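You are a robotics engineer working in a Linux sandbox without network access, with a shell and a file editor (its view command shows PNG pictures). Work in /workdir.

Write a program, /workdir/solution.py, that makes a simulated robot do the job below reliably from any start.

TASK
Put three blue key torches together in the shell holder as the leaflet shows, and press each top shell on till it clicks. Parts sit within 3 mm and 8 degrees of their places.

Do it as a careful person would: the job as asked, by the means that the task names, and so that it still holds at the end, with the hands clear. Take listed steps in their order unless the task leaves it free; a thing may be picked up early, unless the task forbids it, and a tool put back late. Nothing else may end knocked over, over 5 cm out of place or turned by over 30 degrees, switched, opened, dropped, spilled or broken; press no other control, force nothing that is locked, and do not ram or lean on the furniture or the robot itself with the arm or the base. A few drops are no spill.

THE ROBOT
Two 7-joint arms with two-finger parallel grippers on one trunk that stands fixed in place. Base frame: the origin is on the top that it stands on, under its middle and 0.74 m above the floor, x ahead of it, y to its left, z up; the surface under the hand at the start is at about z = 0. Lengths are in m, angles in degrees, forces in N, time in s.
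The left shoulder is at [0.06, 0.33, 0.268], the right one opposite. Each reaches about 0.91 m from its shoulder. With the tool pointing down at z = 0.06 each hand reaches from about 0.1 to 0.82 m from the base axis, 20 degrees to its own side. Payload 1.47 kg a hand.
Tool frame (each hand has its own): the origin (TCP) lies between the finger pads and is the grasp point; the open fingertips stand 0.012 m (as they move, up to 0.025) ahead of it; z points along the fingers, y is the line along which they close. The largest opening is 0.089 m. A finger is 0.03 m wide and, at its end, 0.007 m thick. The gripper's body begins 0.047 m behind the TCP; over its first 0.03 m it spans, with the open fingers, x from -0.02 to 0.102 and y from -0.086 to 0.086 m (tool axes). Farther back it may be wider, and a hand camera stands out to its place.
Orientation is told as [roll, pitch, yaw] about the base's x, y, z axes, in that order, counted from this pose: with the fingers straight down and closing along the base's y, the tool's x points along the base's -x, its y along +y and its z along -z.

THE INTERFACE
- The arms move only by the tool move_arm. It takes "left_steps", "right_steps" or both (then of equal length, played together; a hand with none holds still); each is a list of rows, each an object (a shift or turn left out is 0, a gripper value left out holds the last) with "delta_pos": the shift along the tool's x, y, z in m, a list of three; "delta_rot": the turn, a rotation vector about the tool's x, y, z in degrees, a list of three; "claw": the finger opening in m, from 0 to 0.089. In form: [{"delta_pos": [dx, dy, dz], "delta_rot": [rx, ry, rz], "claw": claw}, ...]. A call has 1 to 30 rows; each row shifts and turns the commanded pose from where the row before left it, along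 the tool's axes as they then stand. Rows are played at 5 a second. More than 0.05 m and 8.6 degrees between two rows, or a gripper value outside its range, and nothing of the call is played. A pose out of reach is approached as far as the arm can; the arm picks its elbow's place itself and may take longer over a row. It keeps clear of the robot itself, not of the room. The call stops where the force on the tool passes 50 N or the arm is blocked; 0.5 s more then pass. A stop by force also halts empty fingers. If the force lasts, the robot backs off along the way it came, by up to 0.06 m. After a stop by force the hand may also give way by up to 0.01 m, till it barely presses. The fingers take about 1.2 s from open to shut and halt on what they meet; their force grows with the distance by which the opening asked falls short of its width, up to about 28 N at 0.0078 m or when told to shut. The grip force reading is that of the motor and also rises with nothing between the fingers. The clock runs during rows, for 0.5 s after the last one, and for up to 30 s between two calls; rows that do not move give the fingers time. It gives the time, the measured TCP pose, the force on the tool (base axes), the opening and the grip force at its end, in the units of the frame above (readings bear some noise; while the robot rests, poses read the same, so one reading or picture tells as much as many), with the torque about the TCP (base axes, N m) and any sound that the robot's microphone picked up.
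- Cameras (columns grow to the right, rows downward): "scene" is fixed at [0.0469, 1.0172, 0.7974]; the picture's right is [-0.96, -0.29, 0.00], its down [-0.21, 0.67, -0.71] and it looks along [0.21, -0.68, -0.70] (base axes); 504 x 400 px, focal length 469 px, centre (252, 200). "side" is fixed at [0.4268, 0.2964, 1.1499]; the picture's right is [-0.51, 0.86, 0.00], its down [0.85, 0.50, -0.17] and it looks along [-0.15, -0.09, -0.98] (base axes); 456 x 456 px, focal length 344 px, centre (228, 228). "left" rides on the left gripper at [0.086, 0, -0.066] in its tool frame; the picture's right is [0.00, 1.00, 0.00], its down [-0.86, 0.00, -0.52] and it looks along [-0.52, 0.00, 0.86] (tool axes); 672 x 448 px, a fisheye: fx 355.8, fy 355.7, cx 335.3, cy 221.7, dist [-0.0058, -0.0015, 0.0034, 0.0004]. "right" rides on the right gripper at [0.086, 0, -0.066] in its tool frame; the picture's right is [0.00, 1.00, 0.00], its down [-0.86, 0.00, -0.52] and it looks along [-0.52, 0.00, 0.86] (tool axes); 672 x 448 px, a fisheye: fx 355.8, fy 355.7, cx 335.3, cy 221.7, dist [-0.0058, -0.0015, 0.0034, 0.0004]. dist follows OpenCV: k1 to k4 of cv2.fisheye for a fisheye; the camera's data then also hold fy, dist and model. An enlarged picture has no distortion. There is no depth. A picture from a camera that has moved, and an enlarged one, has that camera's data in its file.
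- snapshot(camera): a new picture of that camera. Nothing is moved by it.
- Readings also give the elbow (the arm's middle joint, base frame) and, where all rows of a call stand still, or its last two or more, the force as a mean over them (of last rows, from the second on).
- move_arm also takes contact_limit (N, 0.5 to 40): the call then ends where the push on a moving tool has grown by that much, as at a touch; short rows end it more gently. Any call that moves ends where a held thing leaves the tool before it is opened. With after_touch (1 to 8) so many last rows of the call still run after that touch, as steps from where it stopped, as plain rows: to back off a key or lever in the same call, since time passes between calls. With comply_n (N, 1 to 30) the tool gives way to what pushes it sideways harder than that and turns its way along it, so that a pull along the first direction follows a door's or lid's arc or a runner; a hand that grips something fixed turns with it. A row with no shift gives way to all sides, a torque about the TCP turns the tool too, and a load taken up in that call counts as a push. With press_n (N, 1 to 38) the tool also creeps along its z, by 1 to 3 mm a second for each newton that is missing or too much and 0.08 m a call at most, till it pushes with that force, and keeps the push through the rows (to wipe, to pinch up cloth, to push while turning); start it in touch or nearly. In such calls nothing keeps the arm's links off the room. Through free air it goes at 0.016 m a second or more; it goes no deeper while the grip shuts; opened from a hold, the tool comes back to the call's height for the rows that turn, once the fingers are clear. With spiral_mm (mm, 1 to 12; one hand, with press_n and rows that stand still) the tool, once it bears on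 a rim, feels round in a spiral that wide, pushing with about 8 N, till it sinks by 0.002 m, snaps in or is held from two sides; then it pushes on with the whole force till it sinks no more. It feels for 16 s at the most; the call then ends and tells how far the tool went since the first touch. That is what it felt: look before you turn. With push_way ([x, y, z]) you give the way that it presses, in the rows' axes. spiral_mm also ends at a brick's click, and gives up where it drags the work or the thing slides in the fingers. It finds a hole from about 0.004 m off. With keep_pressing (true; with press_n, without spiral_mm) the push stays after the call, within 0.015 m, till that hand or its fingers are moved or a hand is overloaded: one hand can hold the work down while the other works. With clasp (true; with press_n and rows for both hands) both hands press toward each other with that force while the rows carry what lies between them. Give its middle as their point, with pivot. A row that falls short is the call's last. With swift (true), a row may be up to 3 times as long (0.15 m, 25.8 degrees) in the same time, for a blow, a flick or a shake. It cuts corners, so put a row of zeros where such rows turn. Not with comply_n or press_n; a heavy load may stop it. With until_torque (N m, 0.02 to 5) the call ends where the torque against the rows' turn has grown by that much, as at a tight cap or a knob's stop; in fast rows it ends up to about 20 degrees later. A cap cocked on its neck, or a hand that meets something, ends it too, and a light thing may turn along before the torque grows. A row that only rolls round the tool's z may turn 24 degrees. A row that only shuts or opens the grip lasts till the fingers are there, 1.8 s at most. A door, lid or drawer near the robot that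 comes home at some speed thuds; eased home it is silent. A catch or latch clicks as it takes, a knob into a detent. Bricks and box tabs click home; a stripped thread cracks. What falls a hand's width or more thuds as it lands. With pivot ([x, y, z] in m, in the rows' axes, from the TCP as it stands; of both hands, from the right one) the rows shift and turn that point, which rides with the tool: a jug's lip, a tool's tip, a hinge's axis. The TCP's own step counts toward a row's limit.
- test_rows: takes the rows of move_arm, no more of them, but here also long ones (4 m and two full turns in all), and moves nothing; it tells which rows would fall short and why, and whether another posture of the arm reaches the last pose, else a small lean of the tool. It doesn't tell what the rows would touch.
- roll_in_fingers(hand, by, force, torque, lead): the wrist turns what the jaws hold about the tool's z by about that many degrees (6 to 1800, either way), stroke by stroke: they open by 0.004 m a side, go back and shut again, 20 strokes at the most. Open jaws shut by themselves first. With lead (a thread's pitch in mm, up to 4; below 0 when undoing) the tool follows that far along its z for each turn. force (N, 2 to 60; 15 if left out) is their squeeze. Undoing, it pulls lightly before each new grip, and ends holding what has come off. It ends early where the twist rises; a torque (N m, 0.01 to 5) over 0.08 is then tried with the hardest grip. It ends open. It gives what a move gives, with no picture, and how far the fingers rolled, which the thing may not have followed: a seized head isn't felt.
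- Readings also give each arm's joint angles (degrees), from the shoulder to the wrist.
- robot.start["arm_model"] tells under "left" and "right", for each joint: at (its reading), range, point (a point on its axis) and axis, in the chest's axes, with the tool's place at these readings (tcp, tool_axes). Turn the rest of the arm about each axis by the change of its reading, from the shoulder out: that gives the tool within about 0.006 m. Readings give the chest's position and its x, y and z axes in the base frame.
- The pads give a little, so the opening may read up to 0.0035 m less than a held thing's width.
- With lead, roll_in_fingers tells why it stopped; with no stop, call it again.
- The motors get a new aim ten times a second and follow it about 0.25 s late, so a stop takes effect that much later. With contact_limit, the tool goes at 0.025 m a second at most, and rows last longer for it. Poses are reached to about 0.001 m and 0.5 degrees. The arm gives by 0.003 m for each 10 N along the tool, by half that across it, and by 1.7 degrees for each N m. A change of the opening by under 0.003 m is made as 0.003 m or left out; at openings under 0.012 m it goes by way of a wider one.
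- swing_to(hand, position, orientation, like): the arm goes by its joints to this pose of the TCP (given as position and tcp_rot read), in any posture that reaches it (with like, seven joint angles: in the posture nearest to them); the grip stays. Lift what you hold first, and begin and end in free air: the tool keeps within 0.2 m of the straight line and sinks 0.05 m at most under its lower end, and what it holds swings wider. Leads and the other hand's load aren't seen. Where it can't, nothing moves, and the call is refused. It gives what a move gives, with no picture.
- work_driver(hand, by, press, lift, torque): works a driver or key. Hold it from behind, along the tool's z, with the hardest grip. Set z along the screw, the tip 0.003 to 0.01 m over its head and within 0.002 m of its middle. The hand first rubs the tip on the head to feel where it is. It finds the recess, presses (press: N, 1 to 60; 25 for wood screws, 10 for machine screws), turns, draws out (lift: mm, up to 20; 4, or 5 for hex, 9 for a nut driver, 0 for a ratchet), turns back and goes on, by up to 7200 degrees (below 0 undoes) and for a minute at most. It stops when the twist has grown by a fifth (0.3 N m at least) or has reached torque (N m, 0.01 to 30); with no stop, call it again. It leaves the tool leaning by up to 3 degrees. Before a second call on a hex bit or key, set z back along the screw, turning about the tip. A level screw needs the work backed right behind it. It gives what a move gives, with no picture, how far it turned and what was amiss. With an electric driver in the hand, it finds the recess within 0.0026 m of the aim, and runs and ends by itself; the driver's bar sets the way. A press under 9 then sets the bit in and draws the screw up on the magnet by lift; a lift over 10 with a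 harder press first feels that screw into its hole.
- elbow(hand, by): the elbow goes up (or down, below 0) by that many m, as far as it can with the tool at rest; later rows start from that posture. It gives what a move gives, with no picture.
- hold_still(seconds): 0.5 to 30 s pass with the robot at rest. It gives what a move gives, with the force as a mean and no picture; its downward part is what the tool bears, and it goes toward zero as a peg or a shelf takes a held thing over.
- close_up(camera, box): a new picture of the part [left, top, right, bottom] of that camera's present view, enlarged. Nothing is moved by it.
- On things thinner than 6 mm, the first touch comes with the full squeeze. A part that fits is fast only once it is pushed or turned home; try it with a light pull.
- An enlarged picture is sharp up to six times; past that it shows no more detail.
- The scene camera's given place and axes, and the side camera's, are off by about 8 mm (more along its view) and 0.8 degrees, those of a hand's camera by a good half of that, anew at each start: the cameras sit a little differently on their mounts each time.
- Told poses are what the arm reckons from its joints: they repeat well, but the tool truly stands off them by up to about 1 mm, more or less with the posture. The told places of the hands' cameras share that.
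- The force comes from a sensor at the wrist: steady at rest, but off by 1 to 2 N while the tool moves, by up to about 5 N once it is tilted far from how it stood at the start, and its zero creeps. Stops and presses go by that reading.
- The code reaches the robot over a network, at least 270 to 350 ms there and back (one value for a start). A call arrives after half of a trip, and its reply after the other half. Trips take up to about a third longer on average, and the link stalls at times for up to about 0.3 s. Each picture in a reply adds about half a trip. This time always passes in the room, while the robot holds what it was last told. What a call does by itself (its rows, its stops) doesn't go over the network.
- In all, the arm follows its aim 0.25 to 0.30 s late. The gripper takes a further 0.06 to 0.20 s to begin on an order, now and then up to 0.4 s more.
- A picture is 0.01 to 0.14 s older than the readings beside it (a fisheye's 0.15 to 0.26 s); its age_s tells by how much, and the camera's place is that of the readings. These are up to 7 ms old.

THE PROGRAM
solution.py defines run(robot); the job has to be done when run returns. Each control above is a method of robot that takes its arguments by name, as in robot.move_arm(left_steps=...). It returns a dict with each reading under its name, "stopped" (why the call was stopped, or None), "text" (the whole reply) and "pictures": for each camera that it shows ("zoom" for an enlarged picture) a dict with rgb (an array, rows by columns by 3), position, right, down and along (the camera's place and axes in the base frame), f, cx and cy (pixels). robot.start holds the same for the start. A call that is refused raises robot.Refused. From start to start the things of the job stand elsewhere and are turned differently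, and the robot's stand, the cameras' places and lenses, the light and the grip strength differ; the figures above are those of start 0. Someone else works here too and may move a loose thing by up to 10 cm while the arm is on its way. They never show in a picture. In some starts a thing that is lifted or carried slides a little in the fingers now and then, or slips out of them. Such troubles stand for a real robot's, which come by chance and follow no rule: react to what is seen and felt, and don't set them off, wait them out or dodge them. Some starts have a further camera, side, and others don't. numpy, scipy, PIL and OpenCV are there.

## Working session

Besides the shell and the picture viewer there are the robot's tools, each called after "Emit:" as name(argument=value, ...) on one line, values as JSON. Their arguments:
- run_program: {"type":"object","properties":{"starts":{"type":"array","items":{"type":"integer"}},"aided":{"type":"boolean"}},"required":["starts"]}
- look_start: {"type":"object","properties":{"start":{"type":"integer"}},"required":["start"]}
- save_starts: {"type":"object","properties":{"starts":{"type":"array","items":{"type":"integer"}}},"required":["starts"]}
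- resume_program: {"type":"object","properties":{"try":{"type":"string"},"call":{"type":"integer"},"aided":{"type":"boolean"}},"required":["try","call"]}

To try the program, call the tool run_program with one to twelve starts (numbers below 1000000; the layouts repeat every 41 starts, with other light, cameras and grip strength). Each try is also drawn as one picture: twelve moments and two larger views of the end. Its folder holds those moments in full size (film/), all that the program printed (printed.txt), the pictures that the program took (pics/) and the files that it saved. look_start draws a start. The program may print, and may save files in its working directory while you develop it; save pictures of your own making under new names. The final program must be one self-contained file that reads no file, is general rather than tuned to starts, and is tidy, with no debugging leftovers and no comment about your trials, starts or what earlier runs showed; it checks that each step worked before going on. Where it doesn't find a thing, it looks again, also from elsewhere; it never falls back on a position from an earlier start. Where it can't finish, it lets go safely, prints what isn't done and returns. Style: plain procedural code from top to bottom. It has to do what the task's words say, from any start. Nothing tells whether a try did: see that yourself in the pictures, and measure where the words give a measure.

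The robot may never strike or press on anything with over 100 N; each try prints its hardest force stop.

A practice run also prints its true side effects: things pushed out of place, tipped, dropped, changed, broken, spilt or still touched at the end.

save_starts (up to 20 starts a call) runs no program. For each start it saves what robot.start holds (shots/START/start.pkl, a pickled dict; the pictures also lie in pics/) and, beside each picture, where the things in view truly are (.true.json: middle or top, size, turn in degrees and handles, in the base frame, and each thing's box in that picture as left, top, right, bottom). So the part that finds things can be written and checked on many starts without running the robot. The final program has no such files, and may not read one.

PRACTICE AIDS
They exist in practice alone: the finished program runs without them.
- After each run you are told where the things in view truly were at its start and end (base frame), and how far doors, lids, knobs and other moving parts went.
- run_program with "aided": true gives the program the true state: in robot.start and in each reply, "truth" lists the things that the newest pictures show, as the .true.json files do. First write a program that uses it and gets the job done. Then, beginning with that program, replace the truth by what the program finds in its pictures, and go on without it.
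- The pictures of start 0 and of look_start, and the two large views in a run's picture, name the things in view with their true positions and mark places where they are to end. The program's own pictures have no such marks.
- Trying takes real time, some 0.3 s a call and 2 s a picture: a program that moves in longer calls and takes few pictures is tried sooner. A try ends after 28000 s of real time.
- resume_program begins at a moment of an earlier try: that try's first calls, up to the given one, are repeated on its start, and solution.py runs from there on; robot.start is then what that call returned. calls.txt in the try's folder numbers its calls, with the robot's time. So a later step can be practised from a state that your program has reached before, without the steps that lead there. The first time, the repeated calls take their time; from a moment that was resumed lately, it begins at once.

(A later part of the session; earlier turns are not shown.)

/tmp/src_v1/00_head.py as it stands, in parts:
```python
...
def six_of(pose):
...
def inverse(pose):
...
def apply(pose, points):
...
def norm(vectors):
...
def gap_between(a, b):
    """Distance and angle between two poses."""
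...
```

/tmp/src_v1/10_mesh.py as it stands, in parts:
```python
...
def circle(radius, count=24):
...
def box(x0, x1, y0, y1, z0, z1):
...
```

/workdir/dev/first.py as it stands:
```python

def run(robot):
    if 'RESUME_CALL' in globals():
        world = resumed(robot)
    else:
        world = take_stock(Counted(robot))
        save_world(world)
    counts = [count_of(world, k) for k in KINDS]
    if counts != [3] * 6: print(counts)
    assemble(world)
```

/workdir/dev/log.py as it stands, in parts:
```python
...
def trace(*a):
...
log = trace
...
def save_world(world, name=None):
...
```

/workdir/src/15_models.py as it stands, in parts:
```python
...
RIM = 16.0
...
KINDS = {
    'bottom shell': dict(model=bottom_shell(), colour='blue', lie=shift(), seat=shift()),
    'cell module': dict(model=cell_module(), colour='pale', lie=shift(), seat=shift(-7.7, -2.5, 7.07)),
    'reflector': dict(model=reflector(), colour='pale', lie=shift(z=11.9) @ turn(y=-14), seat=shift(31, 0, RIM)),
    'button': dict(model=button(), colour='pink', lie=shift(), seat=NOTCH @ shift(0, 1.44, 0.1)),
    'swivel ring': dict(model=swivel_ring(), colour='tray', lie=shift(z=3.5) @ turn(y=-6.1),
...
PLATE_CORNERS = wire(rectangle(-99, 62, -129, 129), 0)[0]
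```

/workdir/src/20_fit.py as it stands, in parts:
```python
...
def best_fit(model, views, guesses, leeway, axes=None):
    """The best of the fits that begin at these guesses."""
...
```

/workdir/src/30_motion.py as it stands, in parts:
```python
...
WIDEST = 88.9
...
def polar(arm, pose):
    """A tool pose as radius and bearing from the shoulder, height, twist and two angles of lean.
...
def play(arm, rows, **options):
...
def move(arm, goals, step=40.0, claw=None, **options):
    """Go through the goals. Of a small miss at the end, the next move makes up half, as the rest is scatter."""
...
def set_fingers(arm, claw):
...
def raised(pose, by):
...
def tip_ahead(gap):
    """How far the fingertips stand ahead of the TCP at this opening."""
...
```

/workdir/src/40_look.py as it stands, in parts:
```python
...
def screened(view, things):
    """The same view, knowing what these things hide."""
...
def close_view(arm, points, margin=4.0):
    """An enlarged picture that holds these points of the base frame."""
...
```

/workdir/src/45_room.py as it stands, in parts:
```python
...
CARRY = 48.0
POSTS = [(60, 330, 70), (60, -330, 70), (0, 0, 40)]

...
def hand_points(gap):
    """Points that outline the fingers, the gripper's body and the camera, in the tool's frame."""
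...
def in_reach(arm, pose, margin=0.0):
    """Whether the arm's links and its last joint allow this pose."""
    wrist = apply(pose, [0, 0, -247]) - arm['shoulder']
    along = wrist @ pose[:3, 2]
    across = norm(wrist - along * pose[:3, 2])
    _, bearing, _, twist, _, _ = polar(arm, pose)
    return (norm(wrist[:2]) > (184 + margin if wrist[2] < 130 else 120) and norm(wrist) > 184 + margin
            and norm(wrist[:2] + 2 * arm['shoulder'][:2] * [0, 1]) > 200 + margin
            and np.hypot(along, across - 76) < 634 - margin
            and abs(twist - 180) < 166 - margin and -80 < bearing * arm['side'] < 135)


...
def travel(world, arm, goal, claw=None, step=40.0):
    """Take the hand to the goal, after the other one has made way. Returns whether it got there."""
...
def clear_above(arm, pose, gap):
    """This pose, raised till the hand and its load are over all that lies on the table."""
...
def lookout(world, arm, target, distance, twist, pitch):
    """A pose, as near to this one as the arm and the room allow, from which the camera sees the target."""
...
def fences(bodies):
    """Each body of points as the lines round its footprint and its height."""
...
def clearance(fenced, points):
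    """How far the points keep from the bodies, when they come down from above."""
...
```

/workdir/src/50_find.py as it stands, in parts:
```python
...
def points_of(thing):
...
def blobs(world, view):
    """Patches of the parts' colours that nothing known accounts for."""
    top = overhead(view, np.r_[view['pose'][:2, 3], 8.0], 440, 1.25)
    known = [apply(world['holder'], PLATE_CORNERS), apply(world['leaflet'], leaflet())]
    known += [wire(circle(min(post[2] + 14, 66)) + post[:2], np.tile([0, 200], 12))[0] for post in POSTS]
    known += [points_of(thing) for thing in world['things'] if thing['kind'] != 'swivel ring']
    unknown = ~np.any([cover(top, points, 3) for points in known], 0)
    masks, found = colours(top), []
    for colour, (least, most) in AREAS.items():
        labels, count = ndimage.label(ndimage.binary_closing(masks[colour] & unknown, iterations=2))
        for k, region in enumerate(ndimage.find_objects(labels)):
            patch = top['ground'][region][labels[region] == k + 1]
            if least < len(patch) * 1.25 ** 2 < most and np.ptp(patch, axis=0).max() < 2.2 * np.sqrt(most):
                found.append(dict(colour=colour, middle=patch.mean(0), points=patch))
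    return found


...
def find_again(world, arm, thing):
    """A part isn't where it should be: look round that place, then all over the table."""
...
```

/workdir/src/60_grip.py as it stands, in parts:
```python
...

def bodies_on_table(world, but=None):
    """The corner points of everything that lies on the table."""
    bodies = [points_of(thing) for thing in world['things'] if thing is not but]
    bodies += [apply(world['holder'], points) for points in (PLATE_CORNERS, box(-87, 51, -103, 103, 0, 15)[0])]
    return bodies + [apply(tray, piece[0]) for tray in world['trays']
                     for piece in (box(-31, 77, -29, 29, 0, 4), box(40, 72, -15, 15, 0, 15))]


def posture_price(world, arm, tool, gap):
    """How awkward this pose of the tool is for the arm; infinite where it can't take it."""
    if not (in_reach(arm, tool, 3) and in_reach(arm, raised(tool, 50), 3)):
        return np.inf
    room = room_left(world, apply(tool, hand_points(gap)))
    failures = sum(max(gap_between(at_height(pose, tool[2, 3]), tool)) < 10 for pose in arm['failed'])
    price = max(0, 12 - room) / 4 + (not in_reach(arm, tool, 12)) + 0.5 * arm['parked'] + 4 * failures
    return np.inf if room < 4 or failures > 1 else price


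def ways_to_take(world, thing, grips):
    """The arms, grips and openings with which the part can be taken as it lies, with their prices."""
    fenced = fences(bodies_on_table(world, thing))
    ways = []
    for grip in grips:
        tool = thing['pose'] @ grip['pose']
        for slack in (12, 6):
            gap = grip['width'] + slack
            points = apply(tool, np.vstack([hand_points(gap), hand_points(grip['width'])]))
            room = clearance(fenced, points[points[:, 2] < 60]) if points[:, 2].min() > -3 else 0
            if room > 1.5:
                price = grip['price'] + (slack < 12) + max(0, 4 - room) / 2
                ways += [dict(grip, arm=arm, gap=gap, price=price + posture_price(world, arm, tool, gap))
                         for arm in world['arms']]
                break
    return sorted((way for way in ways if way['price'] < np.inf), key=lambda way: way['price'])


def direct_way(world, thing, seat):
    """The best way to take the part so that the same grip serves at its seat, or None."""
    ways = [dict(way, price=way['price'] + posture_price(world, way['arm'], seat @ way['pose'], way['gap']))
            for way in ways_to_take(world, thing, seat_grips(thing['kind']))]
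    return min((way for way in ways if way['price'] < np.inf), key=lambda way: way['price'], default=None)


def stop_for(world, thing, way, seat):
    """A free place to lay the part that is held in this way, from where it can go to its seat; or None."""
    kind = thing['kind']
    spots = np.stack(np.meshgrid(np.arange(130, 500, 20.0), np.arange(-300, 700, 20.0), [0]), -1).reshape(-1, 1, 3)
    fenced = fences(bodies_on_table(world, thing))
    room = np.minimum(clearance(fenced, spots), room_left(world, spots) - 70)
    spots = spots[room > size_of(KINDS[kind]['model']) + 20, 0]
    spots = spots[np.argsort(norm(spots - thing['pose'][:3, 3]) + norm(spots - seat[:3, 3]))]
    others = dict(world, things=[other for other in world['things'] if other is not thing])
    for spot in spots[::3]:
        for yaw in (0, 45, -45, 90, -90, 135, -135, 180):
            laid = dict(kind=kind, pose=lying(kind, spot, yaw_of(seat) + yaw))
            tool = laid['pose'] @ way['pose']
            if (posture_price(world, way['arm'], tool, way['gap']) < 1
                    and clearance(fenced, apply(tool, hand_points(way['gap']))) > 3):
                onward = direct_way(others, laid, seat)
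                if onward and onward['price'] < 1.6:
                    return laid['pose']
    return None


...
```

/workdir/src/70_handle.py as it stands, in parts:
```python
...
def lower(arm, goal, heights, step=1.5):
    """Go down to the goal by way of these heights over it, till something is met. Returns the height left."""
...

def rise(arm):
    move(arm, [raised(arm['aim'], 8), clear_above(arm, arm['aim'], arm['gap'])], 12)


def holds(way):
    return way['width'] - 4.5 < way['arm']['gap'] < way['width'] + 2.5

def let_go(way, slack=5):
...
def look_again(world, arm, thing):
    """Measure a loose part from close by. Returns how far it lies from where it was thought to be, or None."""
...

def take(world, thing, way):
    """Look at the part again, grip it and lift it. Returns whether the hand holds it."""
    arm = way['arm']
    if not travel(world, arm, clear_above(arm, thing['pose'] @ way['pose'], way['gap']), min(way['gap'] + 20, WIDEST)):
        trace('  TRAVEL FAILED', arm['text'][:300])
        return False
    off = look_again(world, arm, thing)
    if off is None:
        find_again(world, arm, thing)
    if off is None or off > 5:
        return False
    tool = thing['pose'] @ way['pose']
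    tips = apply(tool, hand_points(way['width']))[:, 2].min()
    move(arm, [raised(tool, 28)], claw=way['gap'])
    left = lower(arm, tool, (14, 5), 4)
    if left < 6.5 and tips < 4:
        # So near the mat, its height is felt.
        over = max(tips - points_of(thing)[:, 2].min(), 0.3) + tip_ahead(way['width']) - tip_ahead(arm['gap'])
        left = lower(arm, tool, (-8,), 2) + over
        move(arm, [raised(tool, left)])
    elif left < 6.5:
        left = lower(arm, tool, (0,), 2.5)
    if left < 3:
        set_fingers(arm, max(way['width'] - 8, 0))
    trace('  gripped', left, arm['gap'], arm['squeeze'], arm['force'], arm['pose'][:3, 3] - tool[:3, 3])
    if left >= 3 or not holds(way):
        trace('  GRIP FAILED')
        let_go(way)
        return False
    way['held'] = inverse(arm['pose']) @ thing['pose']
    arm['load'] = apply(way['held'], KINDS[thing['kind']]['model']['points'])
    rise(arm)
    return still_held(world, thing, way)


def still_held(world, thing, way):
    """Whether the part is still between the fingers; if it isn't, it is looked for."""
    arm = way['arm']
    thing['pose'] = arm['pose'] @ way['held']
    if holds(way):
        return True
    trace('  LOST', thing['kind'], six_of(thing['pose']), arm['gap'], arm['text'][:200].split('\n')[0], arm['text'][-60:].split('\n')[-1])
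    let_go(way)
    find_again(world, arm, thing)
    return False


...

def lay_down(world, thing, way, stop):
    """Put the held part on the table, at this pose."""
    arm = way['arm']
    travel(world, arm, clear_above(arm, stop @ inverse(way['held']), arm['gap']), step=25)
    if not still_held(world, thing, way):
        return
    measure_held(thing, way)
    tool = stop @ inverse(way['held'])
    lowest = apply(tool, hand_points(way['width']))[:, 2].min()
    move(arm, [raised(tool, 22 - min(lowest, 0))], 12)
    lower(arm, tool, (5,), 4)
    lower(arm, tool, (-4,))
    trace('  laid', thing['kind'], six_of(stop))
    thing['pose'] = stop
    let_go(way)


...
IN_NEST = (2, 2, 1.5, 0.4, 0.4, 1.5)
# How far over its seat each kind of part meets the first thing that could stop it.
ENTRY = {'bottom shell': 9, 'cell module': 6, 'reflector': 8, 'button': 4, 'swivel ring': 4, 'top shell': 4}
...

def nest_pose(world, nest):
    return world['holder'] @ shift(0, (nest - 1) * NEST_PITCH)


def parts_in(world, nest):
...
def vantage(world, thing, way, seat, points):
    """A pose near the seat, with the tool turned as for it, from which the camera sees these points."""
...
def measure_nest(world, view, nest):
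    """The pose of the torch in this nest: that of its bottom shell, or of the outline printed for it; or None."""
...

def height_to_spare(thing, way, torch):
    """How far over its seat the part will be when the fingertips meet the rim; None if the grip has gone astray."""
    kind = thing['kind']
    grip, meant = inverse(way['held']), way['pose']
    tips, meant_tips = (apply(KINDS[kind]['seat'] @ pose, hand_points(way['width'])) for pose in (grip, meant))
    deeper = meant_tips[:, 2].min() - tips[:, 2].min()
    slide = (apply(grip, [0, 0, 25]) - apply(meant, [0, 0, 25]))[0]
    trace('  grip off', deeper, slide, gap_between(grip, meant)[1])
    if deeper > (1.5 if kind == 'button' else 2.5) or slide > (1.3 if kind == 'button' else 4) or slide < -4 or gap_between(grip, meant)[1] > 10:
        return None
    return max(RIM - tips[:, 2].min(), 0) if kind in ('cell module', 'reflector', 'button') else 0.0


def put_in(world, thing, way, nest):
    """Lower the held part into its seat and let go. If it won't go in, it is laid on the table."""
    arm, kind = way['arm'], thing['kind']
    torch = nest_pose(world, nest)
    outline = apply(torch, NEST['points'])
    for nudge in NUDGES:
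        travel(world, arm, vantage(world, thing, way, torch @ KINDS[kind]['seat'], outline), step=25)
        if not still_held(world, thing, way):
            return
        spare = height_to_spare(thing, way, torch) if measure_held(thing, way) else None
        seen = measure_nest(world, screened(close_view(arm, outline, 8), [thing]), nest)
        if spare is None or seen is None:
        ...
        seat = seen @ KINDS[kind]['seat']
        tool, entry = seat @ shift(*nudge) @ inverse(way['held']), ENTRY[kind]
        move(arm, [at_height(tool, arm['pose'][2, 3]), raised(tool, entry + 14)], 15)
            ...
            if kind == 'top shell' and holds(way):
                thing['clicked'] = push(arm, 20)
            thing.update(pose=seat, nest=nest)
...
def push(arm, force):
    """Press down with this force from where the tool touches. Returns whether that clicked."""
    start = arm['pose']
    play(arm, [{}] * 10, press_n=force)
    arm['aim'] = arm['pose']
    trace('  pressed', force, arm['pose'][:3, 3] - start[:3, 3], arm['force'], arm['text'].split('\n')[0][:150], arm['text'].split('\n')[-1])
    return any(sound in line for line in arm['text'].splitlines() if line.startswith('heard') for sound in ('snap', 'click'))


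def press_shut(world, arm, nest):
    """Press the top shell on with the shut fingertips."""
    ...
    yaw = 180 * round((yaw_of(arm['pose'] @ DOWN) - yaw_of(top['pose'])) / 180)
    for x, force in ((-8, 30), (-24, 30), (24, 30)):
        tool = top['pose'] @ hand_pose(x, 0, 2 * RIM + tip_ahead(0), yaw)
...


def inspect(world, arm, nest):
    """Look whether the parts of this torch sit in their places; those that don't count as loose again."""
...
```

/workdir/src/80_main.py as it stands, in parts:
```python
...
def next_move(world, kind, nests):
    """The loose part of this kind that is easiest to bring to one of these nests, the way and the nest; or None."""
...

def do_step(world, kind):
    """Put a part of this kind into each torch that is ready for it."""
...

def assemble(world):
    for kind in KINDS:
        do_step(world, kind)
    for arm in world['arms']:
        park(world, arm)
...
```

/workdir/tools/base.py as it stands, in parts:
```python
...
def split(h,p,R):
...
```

```bash
cd /workdir; cat > tools/ed.py <<'E'
def sub(p, a, b, n=1):
    p='/workdir/'+p; s=open(p).read(); assert a in s, (p, a); open(p,'w').write(s.replace(a,b) if n==0 else s.replace(a,b,n))
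def between(p, a, b, new):
    p='/workdir/'+p; s=open(p).read(); i=s.index(a); j=s.index(b,i+1) if b else len(s); open(p,'w').write(s[:i]+new+s[j:])
E
python - <<'E'
exec(open('/workdir/tools/ed.py').read())
sub('src/45_room.py',"POSTS = [(60, 330, 70), (60, -330, 70), (0, 0, 40)]","POSTS = [(60, 330, 60), (60, -330, 60), (0, 0, 34)]")
sub('src/50_find.py',"circle(min(post[2] + 14, 66))","circle(max(post[2] + 6, 56))")
sub('src/45_room.py',"-80 < bearing","-89 < bearing")
sub('src/60_grip.py',"price = max(0, 12 - room) / 4 +","price = max(0, 20 - room) / 5 +")
between('src/60_grip.py',"def ways_to_take","def direct_way",'''def ways_to_take(world, thing, grips):
    """The arms, grips and openings with which the part can be taken as it lies, with their prices."""
    fenced = fences(bodies_on_table(world, thing))
    ways = []
    for grip in grips:
        tool = thing['pose'] @ grip['pose']
        sunk = max(0.3 - apply(tool, hand_points(grip['width']))[:, 2].min(), 0)
        body = hand_points(grip['width'])[hand_points(grip['width'])[:, 2] < -20]
        if sunk > 7 or apply(tool, body)[:, 2].min() < 6:
            continue
        for slack in (12, 6):
            gap = grip['width'] + slack
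            points = apply(raised(tool, sunk), np.vstack([hand_points(gap), hand_points(grip['width'])]))
            room = clearance(fenced, points[points[:, 2] < 60])
            if room > 1.2:
                price = grip['price'] + (slack < 12) + max(0, 4 - room) / 2
                ways += [dict(grip, arm=arm, gap=gap, price=price + posture_price(world, arm, tool, gap))
                         for arm in world['arms']]
                break
    return sorted((way for way in ways if way['price'] < np.inf), key=lambda way: way['price'])


''')
between('src/60_grip.py',"def bodies_on_table","def posture_price",'''def bodies_on_table(world, but):
    """The corner points of everything that may be in the way of taking this part."""
    bodies = [points_of(thing) for thing in world['things'] if thing is not but and not ('nest' in thing and 'in' in but)]
    bodies += [apply(world['holder'], PLATE_CORNERS)]
    if 'in' not in but:
        bodies += [apply(world['holder'], box(-87, 51, -103, 103, 0, 15)[0])]
    return bodies + [apply(tray, piece[0]) for tray in world['trays']
                     for piece in (box(-31, 77, -29, 29, 0, 4), box(40, 72, -15, 15, 0, 15))]


''')
sub('src/60_grip.py',"fenced = fences(bodies_on_table(world, thing))\n    room = np.minimum","thing.pop('in', None)\n    fenced = fences(bodies_on_table(world, thing))\n    room = np.minimum")
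between('src/70_handle.py',"def take(","def still_held",'''def take(world, thing, way):
    """Look at the part again, grip it and lift it. Returns whether the hand holds it."""
    arm, tool = way['arm'], thing['pose'] @ way['pose']
    if not travel(world, arm, clear_above(arm, tool, way['gap']), min(way['gap'] + 20, WIDEST)):
        arm['failed'] += [tool, tool]
        return False
    off = look_again(world, arm, thing)
    if off is None:
        find_again(world, arm, thing)
    if off is None or off > 5:
        return False
    tool = thing['pose'] @ way['pose']
    tips = apply(tool, hand_points(way['width']))[:, 2].min()
    move(arm, [raised(tool, 28 - min(tips, 0))], claw=way['gap'])
    left = lower(arm, tool, (14, 5 - min(tips, 0)), 4)
    if tips < 3.5:
        # So near the mat, its height is felt.
        over = max(tips - points_of(thing)[:, 2].min(), 0.3) + tip_ahead(way['width']) - tip_ahead(arm['gap'])
        left = lower(arm, tool, (-9,), 2) + over
        move(arm, [raised(tool, left)])
        left += min(tips, 0)
    elif left < 6.5:
        left = lower(arm, tool, (0,), 2.5)
    arrived = left < 3.5 and norm((arm['pose'] - tool)[:2, 3]) < 2.5
    if arrived:
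        set_fingers(arm, max(way['width'] - 8, 0))
    trace('  gripped', left, arm['gap'], arm['squeeze'], arm['force'], arm['pose'][:3, 3] - tool[:3, 3])
    if not (arrived and holds(way)):
        trace('  GRIP FAILED')
        arm['failed'].append(tool)
        let_go(way, way['gap'] - max(way['width'], arm['gap']))
        return False
    way['held'] = inverse(arm['pose']) @ thing['pose']
    arm['load'] = apply(way['held'], KINDS[thing['kind']]['model']['points'])
    thing.pop('in', None)
    rise(arm)
    return still_held(world, thing, way)


''')
sub('src/60_grip.py',"thing.pop('in', None)\n    fenced = fences(bodies_on_table(world, thing))\n    room = np.minimum","others = dict(world, things=[other for other in world['things'] if other is not thing])\n    fenced = fences(bodies_on_table(others, {}))\n    room = np.minimum")
sub('src/60_grip.py',"    others = dict(world, things=[other for other in world['things'] if other is not thing])\n    for spot in","    for spot in")
between('src/70_handle.py',"# How far over its seat","def nest_pose",'''# For each kind of part: how far over its seat it meets the first thing that could stop it, how low in
# the torch the fingertips can go, how far it may drop into its seat, and how far it may sit off the pads' place.
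SEATING = {
    'bottom shell': (9, 1, 0, 6), 'cell module': (6, RIM, 3, 4), 'reflector': (8, RIM, 4.5, 5),
    'button': (4, RIM, 3.3, 1.5), 'swivel ring': (4, 2, 0, 6), 'top shell': (4, RIM - 3, 0, 6)}
# Where to aim beside the seat, along and across the part, in one try after another.
NUDGES = [(0, 0), (0, 0.5), (0, -0.5), (0, 0), (-0.7, 0), (0.7, 0)]


''')
between('src/70_handle.py',"def height_to_spare","def put_in",'''def height_to_spare(thing, way):
    """How far over its seat the part will be when the fingertips meet the torch; None if the grip has gone astray."""
    kind, grip = thing['kind'], inverse(way['held'])
    _, floor, drop, leeway = SEATING[kind]
    spare = max(floor - apply(KINDS[kind]['seat'] @ grip, hand_points(way['width']))[:, 2].min(), 0)
    slide = (apply(grip, [0, 0, 25]) - apply(way['pose'], [0, 0, 25]))[0]
    trace('  grip off', spare, slide, gap_between(grip, way['pose'])[1])
    return spare if spare <= drop and -6 < slide < leeway and gap_between(grip, way['pose'])[1] < 16 else None


''')
sub('src/70_handle.py',"height_to_spare(thing, way, torch)","height_to_spare(thing, way)")
sub('src/70_handle.py',"ENTRY[kind]","SEATING[kind][0]")
sub('src/70_handle.py','''        travel(world, arm, vantage(world, thing, way, torch @ KINDS[kind]['seat'], outline), step=25)
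        if not still_held(world, thing, way):
            return
''','''        arrived = travel(world, arm, vantage(world, thing, way, torch @ KINDS[kind]['seat'], outline), step=25)
        if not still_held(world, thing, way):
            return
        if not arrived:
            arm['failed'].append(torch @ KINDS[kind]['seat'] @ way['pose'])
            break
''')
sub('src/70_handle.py',"thing['clicked'] = push(arm, 20)","thing['clicked'] = push(arm, 12)")
sub('src/70_handle.py',"play(arm, [{}] * 10, press_n=force)","play(arm, [{}] * 10, press_n=force, comply_n=2)")
sub('src/70_handle.py',"arm['pose'][:3, 3] - start[:3, 3], arm['force'], arm['text'].split('\\n')[0][:150], arm['text'].split('\\n')[-1])","six_of(inverse(start) @ arm['pose']), arm['force'], arm['text'].split('\\n')[-1][:12])")
sub('src/70_handle.py',"for x, force in ((-8, 30), (-24, 30), (24, 30)):","for x, force in ((-6, 32), (-6, 38), (-24, 38), (24, 38)):")
sub('src/70_handle.py','''        rise(arm)


def inspect''','''        rise(arm)
        if top['clicked']:
            return


def inspect''')
between('src/70_handle.py',"def inspect",None,'''def sits(thing, torch, views):
    """Measure a part of the torch. Returns whether it was seen, and whether it is in its place."""
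    part = KINDS[thing['kind']]
    seat = torch @ part['seat']
    pose, found = best_fit(part['model'], views, [raised(seat, z) for z in (0, 3, 6)], (2, 2, 2, 4, 4, 4))
    distance, angle = gap_between(seat, pose)
    good = found > 0.42 and distance < 2.6 and angle < 6
    trace('  check', thing['kind'], six_of(inverse(seat) @ pose), found, '' if good else 'BAD')
    thing['pose'] = pose if found > 0.42 else seat
    return found > 0.42, good


def inspect(world, arm, nest):
    """Look whether the parts of this torch sit in their places; those that don't count as loose again."""
    parts = parts_in(world, nest)
    closed = 'top shell' in parts
    doubted = [parts['top shell']] if closed else list(parts.values())
    twist, torch = polar(arm, arm['pose'])[3], parts['bottom shell']['pose']
    for again in (0, 1, 2):
        target = np.mean([points_of(thing).mean(0) for thing in doubted], 0)
        travel(world, arm, lookout(world, arm, target, 165, twist + again * (60 if twist < 180 else -60), 10 * again), WIDEST)
        view = close_view(arm, np.vstack([points_of(thing) for thing in parts.values()]), 6)
        if not closed:
            measure_nest(world, view, nest)
            torch = parts['bottom shell']['pose']
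        results = []
        for thing in doubted:
            near = close_view(arm, points_of(thing), 10) if again else view
            others = [other for other in parts.values() if other is not thing]
            base = nest_pose(world, nest) if thing['kind'] == 'bottom shell' else torch
            results.append((thing, *sits(thing, base, [screened(near, others)])))
        doubted = [thing for thing, _, good in results if not good]
        if not doubted:
            return
    for thing, seen, good in results:
        if not good and not thing.get('clicked'):
            trace('  MISPLACED', thing['kind'], seen)
            thing['in'] = thing.pop('nest')
''')
between('src/80_main.py',"def do_step","def assemble",'''def nests_lacking(world, kind):
    """The nests that hold all the parts before this kind, and not this one."""
    before = list(KINDS)[:list(KINDS).index(kind)]
    held = [parts_in(world, nest) for nest in range(3)]
    return [nest for nest in range(3) if kind not in held[nest] and all(other in held[nest] for other in before)]


def advance(world, kind):
    """Bring one part of this kind nearer to its seat. Returns whether there was anything to try."""
    choice = next_move(world, kind, nests_lacking(world, kind))
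    if choice is None:
        trace('NO WAY', kind)
        return False
    thing, way, nest = choice
    trace(kind, 'to', nest, way['arm']['hand'], 'price', way['price'], 'relay' * ('stop' in way))
    thing['tries'] = thing.get('tries', 0) + 1
    if take(world, thing, way):
        if 'stop' in way:
            lay_down(world, thing, way, way['stop'])
            thing['tries'] -= 1
        else:
            put_in(world, thing, way, nest)
    if 'nest' in thing:
        if kind == 'top shell':
            press_shut(world, way['arm'], nest)
        inspect(world, way['arm'], nest)
    save_world(world)
    return True


''')
sub('src/80_main.py','''    for kind in KINDS:
        do_step(world, kind)
''','''    moves_left = dict.fromkeys(KINDS, 14)
    while True:
        kind = next((kind for kind in KINDS if moves_left[kind] and nests_lacking(world, kind)), None)
        if kind is None:
            break
        moves_left[kind] = moves_left[kind] - 1 if advance(world, kind) else 0
''')
sub('src/70_handle.py',"    trace('  laid'","    if not still_held(world, thing, way):\n        return\n    trace('  laid'")
sub('src/70_handle.py',"    lay_down(world, thing, way, stop)\n","    lay_down(world, thing, way, stop)\n")
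E
cat > tools/brief.sh <<'E'
#!/bin/bash
# brief.sh run_dir : the log after stock-taking, shortened
sed -n '/=== saved/,$p' /workdir/runs/$1/log.txt | grep -v "lower\|opened\|=== saved" | sed 's/  */ /g; s/\[ /[/g' | cut -c1-170
E
cat > tools/odd.sh <<'E'
#!/bin/bash
# odd.sh run_prefix : unusual lines of each log
for d in /workdir/runs/$1_start*; do echo "== $(basename $d) $(cat $d/printed.txt | head -5 | cut -c1-200 | tr '\n' ' ')"; grep -n "STUCK\|FAILED\|LOST\|BAD\|MISPL\|NO WAY\|GIVING\|SHORT\|relay\|SEARCH" $d/log.txt | sed 's/  */ /g; s/\[ /[/g' | cut -c1-150 | head -${2:-14}; done
E
chmod +x tools/*.sh; tools/build.sh dev/log.py dev/first.py
```

```text
1524 solution.py
```

Emit:
run_program(starts=[2,3,4,5,6,7])

```text
start 2: the program ran to its end; ended at 1123 s after 532 calls; force stops 0; side effects: none; picture: runs/020_start2/film.png
truly, at the start (base frame, m): bottom shell middle [0.194, 0.549, 0.01], turned -15.0 degrees; cell module middle [0.233, 0.451, 0.009], turned 100.0 degrees; lamp reflector middle [0.331, 0.197, 0.011], turned 171.0 degrees; large button middle [0.47, 0.545, 0.004], turned -46.0 degrees; swivel ring middle [0.186, 0.199, 0.013], turned -19.0 degrees; bottom shell middle [0.199, 0.758, 0.01], turned -108.0 degrees; cell module middle [0.091, 0.607, 0.009], turned 103.0 degrees; lamp reflector middle [0.17, 0.411, 0.012], turned -149.0 degrees; large button middle [0.556, 0.701, 0.004], turned 99.0 degrees; swivel ring middle [0.168, 0.146, 0.013], turned -19.0 degrees; bottom shell middle [0.372, 0.634, 0.01], turned -9.0 degrees; cell module middle [0.468, 0.619, 0.009], turned 128.0 degrees; lamp reflector middle [0.331, 0.173, 0.011], turned -48.0 degrees; large button middle [0.138, 0.619, 0.004],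 turned 17.0 degrees; swivel ring middle [0.149, 0.093, 0.013], turned -19.0 degrees; top shell middle [0.424, -0.025, 0.008], turned 159.0 degrees
truly, at the end (base frame, m): bottom shell middle [0.383, 0.373, 0.018], turned 0.0 degrees; cell module middle [0.376, 0.288, 0.024], turned 0.0 degrees; lamp reflector middle [0.331, 0.197, 0.011], turned 171.0 degrees; large button middle [0.391, 0.386, 0.024], turned -40.0 degrees; swivel ring middle [0.186, 0.199, 0.013], turned -19.0 degrees; bottom shell middle [0.384, 0.453, 0.018], turned 0.0 degrees; cell module middle [0.222, 0.57, 0.009], turned 92.0 degrees; large button middle [0.556, 0.701, 0.004], turned 99.0 degrees; swivel ring middle [0.323, 0.291, 0.024], turned 2.0 degrees; bottom shell middle [0.383, 0.294, 0.018], turned 0.0 degrees; cell module middle [0.376, 0.368, 0.024], turned 1.0 degrees; lamp reflector middle [0.414, 0.37, 0.024], turned 0.0 degrees; large button middle [0.391, 0.306, 0.024], turned -39.0 degrees; swivel ring middle [0.322, 0.371, 0.024], turned 2.0 degrees; top shell middle [0.383, 0.373, 0.032], turned 0.0 degrees; top shell middle [0.383, 0.294, 0.032], turned 0.0 degrees
Not done: torch 3 lacks its cell module, reflector, button, swivel ring, top shell.

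start 3: the program ran to its end; ended at 1054 s after 502 calls; force stops 0; side effects: none; picture: runs/020_start3/film.png
truly, at the start (base frame, m): bottom shell middle [0.183, 0.261, 0.01], turned 128.0 degrees; cell module middle [0.156, 0.442, 0.009], turned -55.0 degrees; lamp reflector middle [0.265, 0.273, 0.012], turned 79.0 degrees; large button middle [0.499, 0.422, 0.004], turned -62.0 degrees; swivel ring middle [0.304, 0.072, 0.013], turned -3.0 degrees; bottom shell middle [0.083, 0.513, 0.01], turned -93.0 degrees; cell module middle [0.285, 0.639, 0.009], turned -95.0 degrees; lamp reflector middle [0.132, 0.129, 0.012], turned -134.0 degrees; large button middle [0.479, 0.618, 0.004], turned -82.0 degrees; swivel ring middle [0.301, 0.016, 0.013], turned -3.0 degrees; bottom shell middle [0.433, 0.53, 0.01], turned 57.0 degrees; cell module middle [0.251, 0.544, 0.009], turned -15.0 degrees; lamp reflector middle [0.158, -0.121, 0.012], turned 87.0 degrees; large button middle [0.294, 0.568, 0.004], turned 95.0 degrees; swivel ring middle [0.299, -0.04, 0.013], turned -3.0 degrees; top shell middle [0.483, 0.346, 0.008], turned 73.0 degrees
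truly, at the end (base frame, m): bottom shell middle [0.384, 0.352, 0.018], turned 0.0 degrees; cell module middle [0.377, 0.347, 0.024], turned 0.0 degrees; lamp reflector middle [0.415, 0.349, 0.024], turned 0.0 degrees; large button middle [0.393, 0.365, 0.024], turned -40.0 degrees; swivel ring middle [0.323, 0.35, 0.024], turned 1.0 degrees; bottom shell middle [0.383, 0.194, 0.018], turned 0.0 degrees; cell module middle [0.376, 0.188, 0.024], turned 1.0 degrees; lamp reflector middle [0.414, 0.191, 0.024], turned 1.0 degrees; large button middle [0.392, 0.285, 0.024], turned -38.0 degrees; swivel ring middle [0.324, 0.271, 0.024], turned 1.0 degrees; bottom shell middle [0.384, 0.273, 0.018], turned 0.0 degrees; lamp reflector middle [0.414, 0.269, 0.024], turned 0.0 degrees; large button middle [0.391, 0.206, 0.024], turned -40.0 degrees; swivel ring middle [0.322, 0.19, 0.024], turned 3.0 degrees; top shell middle [0.483, 0.346, 0.008], turned 73.0 degrees; top shell middle [0.383, 0.194, 0.032], turned 0.0 degrees
Not done: torch 3 lacks its top shell.

start 4: the program ran to its end; ended at 703 s after 317 calls; force stops 1, the hardest at 50 N; side effects: none; picture: runs/020_start4/film.png
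truly, at the start (base frame, m): bottom shell middle [0.427, 0.195, 0.01], turned 102.0 degrees; cell module middle [0.273, 0.562, 0.009], turned 128.0 degrees; lamp reflector middle [0.202, 0.225, 0.011], turned 165.0 degrees; large button middle [0.196, 0.277, 0.004], turned 32.0 degrees; swivel ring middle [0.113, -0.07, 0.013], turned -2.0 degrees; bottom shell middle [0.335, 0.408, 0.01], turned 23.0 degrees; cell module middle [0.051, 0.438, 0.009], turned 116.0 degrees; lamp reflector middle [0.275, -0.087, 0.012], turned -145.0 degrees; large button middle [0.175, 0.322, 0.004], turned -17.0 degrees; swivel ring middle [0.111, -0.126, 0.013], turned -2.0 degrees; bottom shell middle [0.402, 0.599, 0.01], turned 46.0 degrees; cell module middle [0.193, 0.507, 0.009], turned 41.0 degrees; lamp reflector middle [0.086, 0.061, 0.012], turned -9.0 degrees; large button middle [0.357, 0.334, 0.004], turned 19.0 degrees; swivel ring middle [0.109, -0.182, 0.013], turned -2.0 degrees; top shell middle [0.434, 0.019, 0.008], turned -93.0 degrees
truly, at the end (base frame, m): bottom shell middle [0.334, 0.203, 0.018], turned 0.0 degrees; cell module middle [0.326, 0.038, 0.024], turned 0.0 degrees; lamp reflector middle [0.364, 0.041, 0.024], turned 0.0 degrees; swivel ring middle [0.273, 0.041, 0.024], turned 4.0 degrees; bottom shell middle [0.334, 0.044, 0.018], turned 0.0 degrees; cell module middle [0.051, 0.438, 0.009], turned 116.0 degrees; lamp reflector middle [0.275, -0.087, 0.012], turned -145.0 degrees; swivel ring middle [0.111, -0.126, 0.013], turned -2.0 degrees; bottom shell middle [0.334, 0.123, 0.018], turned 0.0 degrees; cell module middle [0.21, 0.462, 0.009], turned 0.0 degrees; lamp reflector middle [0.086, 0.061, 0.012], turned -9.0 degrees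; large button middle [0.341, 0.056, 0.024], turned -39.0 degrees; swivel ring middle [0.109, -0.182, 0.013], turned -2.0 degrees; top shell middle [0.434, 0.019, 0.008], turned -93.0 degrees; top shell middle [0.334, 0.044, 0.032], turned 0.0 degrees; top shell middle [0.369, -0.277, 0.008], turned -172.0 degrees
Not done: torch 2 lacks its cell module, reflector, button, swivel ring, top shell.
Not done: torch 3 lacks its cell module, reflector, button, swivel ring, top shell.

start 5: the program ran to its end; ended at 974 s after 484 calls; force stops 0; side effects: none; picture: runs/020_start5/film.png
truly, at the start (base frame, m): bottom shell middle [0.129, 0.689, 0.01], turned 20.0 degrees; cell module middle [0.469, 0.36, 0.009], turned 71.0 degrees; lamp reflector middle [0.165, 0.393, 0.012], turned -180.0 degrees; large button middle [0.343, 0.602, 0.004], turned -125.0 degrees; swivel ring middle [0.286, 0.12, 0.013], turned 1.0 degrees; bottom shell middle [0.244, 0.589, 0.01], turned -110.0 degrees; cell module middle [0.288, 0.68, 0.009], turned -130.0 degrees; lamp reflector middle [0.302, -0.075, 0.011], turned 82.0 degrees; large button middle [0.227, 0.813, 0.004], turned 82.0 degrees; swivel ring middle [0.287, 0.064, 0.013], turned 1.0 degrees; bottom shell middle [0.594, 0.711, 0.01], turned -80.0 degrees; cell module middle [0.429, 0.618, 0.009], turned 105.0 degrees; lamp reflector middle [0.145, 0.036, 0.012], turned -9.0 degrees; large button middle [0.239, 0.502, 0.004], turned -72.0 degrees; swivel ring middle [0.289, 0.008, 0.013], turned 1.0 degrees; top shell middle [0.607, 0.086, 0.008], turned 88.0 degrees
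truly, at the end (base frame, m): cell module middle [0.375, 0.368, 0.024], turned 1.0 degrees; large button middle [0.391, 0.466, 0.024], turned -39.0 degrees; swivel ring middle [0.322, 0.451, 0.024], turned 2.0 degrees; bottom shell middle [0.383, 0.453, 0.018], turned -1.0 degrees; cell module middle [0.375, 0.447, 0.024], turned -1.0 degrees; lamp reflector middle [0.414, 0.291, 0.024], turned 1.0 degrees; large button middle [0.391, 0.386, 0.024], turned -39.0 degrees; swivel ring middle [0.323, 0.372, 0.024], turned 0.0 degrees; bottom shell middle [0.383, 0.373, 0.018], turned 0.0 degrees; cell module middle [0.376, 0.288, 0.024], turned 0.0 degrees; lamp reflector middle [0.414, 0.37, 0.024], turned 0.0 degrees; swivel ring middle [0.323, 0.291, 0.024], turned 1.0 degrees; top shell middle [0.383, 0.453, 0.032], turned 0.0 degrees; top shell middle [0.383, 0.294, 0.032], turned 0.0 degrees; top shell middle [0.383, 0.373, 0.032], turned 0.0 degrees

start 6: the program ran to its end; ended at 985 s after 465 calls; force stops 0; side effects: none; picture: runs/020_start6/film.png
truly, at the start (base frame, m): bottom shell middle [0.603, 0.453, 0.01], turned -4.0 degrees; cell module middle [0.346, 0.348, 0.009], turned 96.0 degrees; lamp reflector middle [0.334, 0.023, 0.011], turned -84.0 degrees; large button middle [0.245, 0.401, 0.004], turned 92.0 degrees; swivel ring middle [0.268, -0.029, 0.013], turned 0.0 degrees; bottom shell middle [0.24, 0.228, 0.01], turned 43.0 degrees; cell module middle [0.139, 0.405, 0.009], turned -85.0 degrees; lamp reflector middle [0.158, 0.084, 0.012], turned -140.0 degrees; swivel ring middle [0.268, -0.085, 0.013], turned 0.0 degrees; bottom shell middle [0.563, 0.558, 0.01], turned -21.0 degrees; cell module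 middle [0.24, 0.529, 0.009], turned 58.0 degrees; lamp reflector middle [0.235, 0.11, 0.012], turned 72.0 degrees; large button middle [0.497, 0.418, 0.004], turned -145.0 degrees; swivel ring middle [0.268, -0.141, 0.013], turned 0.0 degrees; top shell middle [0.403, -0.264, 0.008], turned 116.0 degrees; top shell middle [0.104, -0.027, 0.008], turned 114.0 degrees
truly, at the end (base frame, m): bottom shell middle [0.383, 0.174, 0.018], turned 0.0 degrees; cell module middle [0.376, 0.088, 0.024], turned 0.0 degrees; lamp reflector middle [0.334, 0.023, 0.011], turned -84.0 degrees; large button middle [0.245, 0.401, 0.004], turned 92.0 degrees; swivel ring middle [0.323, 0.171, 0.024], turned 3.0 degrees; bottom shell middle [0.384, 0.254, 0.018], turned 0.0 degrees; cell module middle [0.139, 0.405, 0.009], turned -85.0 degrees; lamp reflector middle [0.415, 0.17, 0.024], turned 1.0 degrees; large button middle [0.391, 0.186, 0.024], turned -38.0 degrees; swivel ring middle [0.268, -0.085, 0.013], turned 0.0 degrees; bottom shell middle [0.383, 0.094, 0.018], turned 0.0 degrees; cell module middle [0.376, 0.168, 0.024], turned 0.0 degrees; lamp reflector middle [0.414, 0.091, 0.024], turned 1.0 degrees; large button middle [0.391, 0.107, 0.024], turned -39.0 degrees; swivel ring middle [0.322, 0.09, 0.024], turned 3.0 degrees; top shell middle [0.403, -0.264, 0.008], turned 116.0 degrees
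Not done: torch 3 lacks its cell module, reflector, button, swivel ring, top shell.

start 7: the program ran to its end; ended at 1168 s after 546 calls; force stops 0; side effects: none; picture: runs/020_start7/film.png
truly, at the start (base frame, m): bottom shell middle [0.331, 0.254, 0.01], turned -5.0 degrees; cell module middle [0.55, 0.402, 0.009], turned -45.0 degrees; lamp reflector middle [0.369, -0.144, 0.012], turned 27.0 degrees; large button middle [0.259, 0.307, 0.004], turned 39.0 degrees; swivel ring middle [0.262, -0.133, 0.013], turned -4.0 degrees; bottom shell middle [0.277, 0.401, 0.01], turned 93.0 degrees; cell module middle [0.48, 0.229, 0.009], turned -119.0 degrees; lamp reflector middle [0.131, -0.195, 0.011], turned -148.0 degrees; large button middle [0.417, 0.267, 0.004], turned 12.0 degrees; swivel ring middle [0.257, -0.189, 0.013], turned -4.0 degrees; bottom shell middle [0.462, 0.482, 0.01], turned 92.0 degrees; cell module middle [0.466, 0.341, 0.009], turned -85.0 degrees; lamp reflector middle [0.305, -0.09, 0.012], turned 30.0 degrees; large button middle [0.341, 0.335, 0.004], turned -85.0 degrees; swivel ring middle [0.253, -0.245, 0.013], turned -4.0 degrees; top shell middle [0.145, 0.09, 0.008], turned 67.0 degrees
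truly, at the end (base frame, m): bottom shell middle [0.383, -0.006, 0.018], turned 0.0 degrees; lamp reflector middle [0.414, -0.009, 0.024], turned -1.0 degrees; swivel ring middle [0.322, -0.01, 0.024], turned 3.0 degrees; bottom shell middle [0.385, 0.153, 0.018], turned 0.0 degrees; cell module middle [0.377, 0.147, 0.024], turned 0.0 degrees; lamp reflector middle [0.415, 0.07, 0.024], turned -1.0 degrees; large button middle [0.391, 0.007, 0.024], turned -39.0 degrees; swivel ring middle [0.257, -0.189, 0.013], turned -4.0 degrees; bottom shell middle [0.384, 0.073, 0.018], turned 0.0 degrees; cell module middle [0.375, -0.012, 0.024], turned 0.0 degrees; lamp reflector middle [0.305, -0.09, 0.012], turned 30.0 degrees; large button middle [0.392, 0.085, 0.024], turned -40.0 degrees; swivel ring middle [0.323, 0.07, 0.024], turned 3.0 degrees; top shell middle [0.383, -0.006, 0.032], turned 0.0 degrees; top shell middle [0.463, -0.124, 0.008], turned -175.0 degrees; top shell middle [0.384, 0.073, 0.032], turned 0.0 degrees
[3, 3, 2, 3, 3, 3]
Not done: torch 3 lacks its reflector, button, swivel ring, top shell.
```

```bash
cd /workdir; tools/odd.sh 020 26
```

```text
== 020_start2 Not done: torch 3 lacks its cell module, reflector, button, swivel ring, top shell. 
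69: GIVING UP THIS GRIP
142: FELL SHORT left [350.39 366.09 84.86 179.8 0.06 -0.04] 198.51 55.27 stopped in row 8 (left hand): the held thing left the tool; the commanded pos
143: LOST cell module [252.06 543.65 48.84 -0.22 0.2 55.45] 6.4 time: 428.4 ng left the tool; the commanded pose is now the measured one
169: STUCK
181:NO WAY cell module
182:reflector to 0 left price 0.6 relay
210:reflector to 1 left price 0.81 relay
264: GIVING UP THIS GRIP
349: GRIP FAILED
357: FELL SHORT left [371.13 303.74 74.47 179.8 0.06 -0.04] 149.36 94.44 stopped in row 14 (left hand): the held thing left the tool; the commanded po
358: LOST top shell [432.14 156.21 33.41 0.47 -0.32 -94.71] 36.0 time: 1052.9 ng left the tool; the commanded pose is now the measured one
== 020_start3 Not done: torch 3 lacks its top shell. 
89:bottom shell to 2 left price 0.6 relay
147:cell module to 2 left price 1.2 relay
191:reflector to 1 left price 0.6 relay
219:reflector to 2 left price 1.6 relay
355: check swivel ring [-1.58 -0.34 -1.26 0.67 1.24 0.29] 0.37 BAD
361: FELL SHORT left [259.97 -149.98 71.22 5.55 179.33 0.8 ] 42.31 15.26 None
395: FELL SHORT right [387.05 272.97 108.24 1.62 -179.99 -0. ] 20.25 2.06 None
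398:NO WAY top shell
== 020_start4 Not done: torch 2 lacks its cell module, reflector, button, swivel ring, top shell. Not done: torch 3 lacks its cell module, reflector, button, swivel ring, top shell. 
95:bottom shell to 2 left price 5.24 relay
107: FELL SHORT left [270.03 306.8 70.74 127.4 -127.16 0. ] 6.52 11.91 None
110: FELL SHORT left [270.03 306.8 70.74 127.16 127.4 0. ] 1.83 64.91 None
147: FELL SHORT left [190.41 501.43 74.16 168.38 63.18 -0.42] 27.84 14.44 None
149:cell module to 1 left price 2.15 relay
150: FELL SHORT left [55.03 434.99 78.36 83.78 134.75 -18.48] 88.91 49.23 None
152:cell module to 1 left price 0.5 relay
153: FELL SHORT left [191.71 508.99 72.01 163.6 -74.32 -0.12] 49.59 82.49 None
155:cell module to 1 left price 2.21 relay
156: FELL SHORT left [52.51 440.11 78.53 77.78 125.21 -25.93] 64.69 53.05 None
158:cell module to 1 left price 0.5 relay
159: FELL SHORT left [191.71 508.99 72.01 -74.42 -163.81 0.48] 85.25 61.67 None
161:cell module to 1 left price 3.4 relay
162: FELL SHORT left [50.1 444.99 77.41 123. -76.33 54.65] 187.57 113.12 stopped in row 3 (left hand): the force on the tool passed its limit at 50 N 
164:cell module to 1 left price 0.6 relay
176: FELL SHORT left [203.9 457.96 74.06 0.17 -180. -0. ] 3.22 116.17 None
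179: FELL SHORT left [203.9 457.96 74.06 180. 0.17 0. ] 2.58 56.19 None
181:cell module to 1 left price 5.75 relay
182: FELL SHORT left [58.57 440.97 75.84 29.84 -128.83 13.66] 175.61 120.04 None
184:cell module to 1 left price 0.5 relay
185: FELL SHORT left [209.89 462.82 71.82 127.4 -127.16 0. ] 68.19 179.11 None
187:cell module to 1 left price 0.5 relay
188: FELL SHORT left [209.89 462.82 71.82 127.16 127.4 0. ] 68.19 5.97 None
190:cell module to 1 left price 0.6 relay
191: FELL SHORT left [200.38 457.96 76.73 0.16 -168. 0.02] 73.51 89.29 None
262:[83] check top shell [-2. 1.96 0.26 2.12 -1.09 -0.52] 0.68 BAD
== 020_start5 
184:reflector to 2 left price 0.74 relay
188: GRIP FAILED
191:reflector to 2 left price 1.2 relay
379:[112] check top shell [-2.58 0.77 3.16 -0.33 -0.31 -1.48] 0.69 BAD
== 020_start6 Not done: torch 3 lacks its cell module, reflector, button, swivel ring, top shell. 
60: FELL SHORT left [230.13 217.78 70.94 66.45 -166.57 0.38] 43.63 18.9 None
67: FELL SHORT left [431.19 93.36 79.62 0.25 -179.96 0.16] 374.06 52.16 stopped in row 11 (left hand): the held thing left the tool; the commanded pos
68: LOST bottom shell [440.51 455.07 49.54 -0.17 0.09 -52.06] 36.8 time: 285.0 ng left the tool; the commanded pose is now the measured one
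107: GRIP FAILED
114: GRIP FAILED
117:bottom shell to 2 left price 0.6 relay
118: FELL SHORT left [225.85 215.61 73.6 62.03 -156.77 6.8 ] 6.04 150.02 None
120:bottom shell to 2 left price 0.6 relay
121: FELL SHORT left [234.39 223.62 73.54 -62.16 156.98 6.25] 0.54 3.79 None
123:bottom shell to 2 left price 0.6 relay
124: FELL SHORT left [234.39 223.62 73.54 -162.68 -64.41 -16.93] 0.34 76.43 None
126:bottom shell to 2 left price 0.6 relay
184:cell module to 2 left price 2.14 relay
185: FELL SHORT left [133.89 413.16 78.4 100.77 110.91 -33.05] 22.08 7.2 None
187:cell module to 2 left price 2.68 relay
188: FELL SHORT left [133.37 418.57 77.28 104.04 -94.51 46.49] 112.79 59.17 None
190:cell module to 2 left price 3.41 relay
191: FELL SHORT left [150.29 404.78 75.91 6.17 -131.81 3.07] 183.37 179.96 None
193:cell module to 2 left price 3.46 relay
194: FELL SHORT left [139.49 403.75 76.29 174.52 8.25 -37.21] 88.25 24.93 None
196:cell module to 2 left price 3.52 relay
197: FELL SHORT left [145.01 404.28 76.7 169.17 7.96 -55.08] 12.2 5.05 None
199:cell module to 2 left price 4.53 relay
200: FELL SHORT left [134.43 407.48 78.24 107.94 118.79 -23.26] 5.62 23.76 None
202:NO WAY cell module
235: check reflector [2.53 -0.2 2.9 3.69 -2.5 0.15] 0.62 BAD
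== 020_start7 [3, 3, 2, 3, 3, 3] Not done: torch 3 lacks its reflector, button, swivel ring, top shell. 
75: FELL SHORT left [278.1 387.24 70.88 -130.97 123.39 0.41] 7.51 3.2 None
169: check cell module [0.62 -0.06 -0.55 -1.41 6.98 -0.08] 0.62 BAD
183: GIVING UP THIS GRIP
200: GIVING UP THIS GRIP
217: GIVING UP THIS GRIP
234: GIVING UP THIS GRIP
251: GIVING UP THIS GRIP
268: GIVING UP THIS GRIP
285: GIVING UP THIS GRIP
310:NO WAY reflector
420: FELL SHORT right [377.61 69.95 105.8 1.5 -179.99 -0. ] 12.66 1.28 None
```

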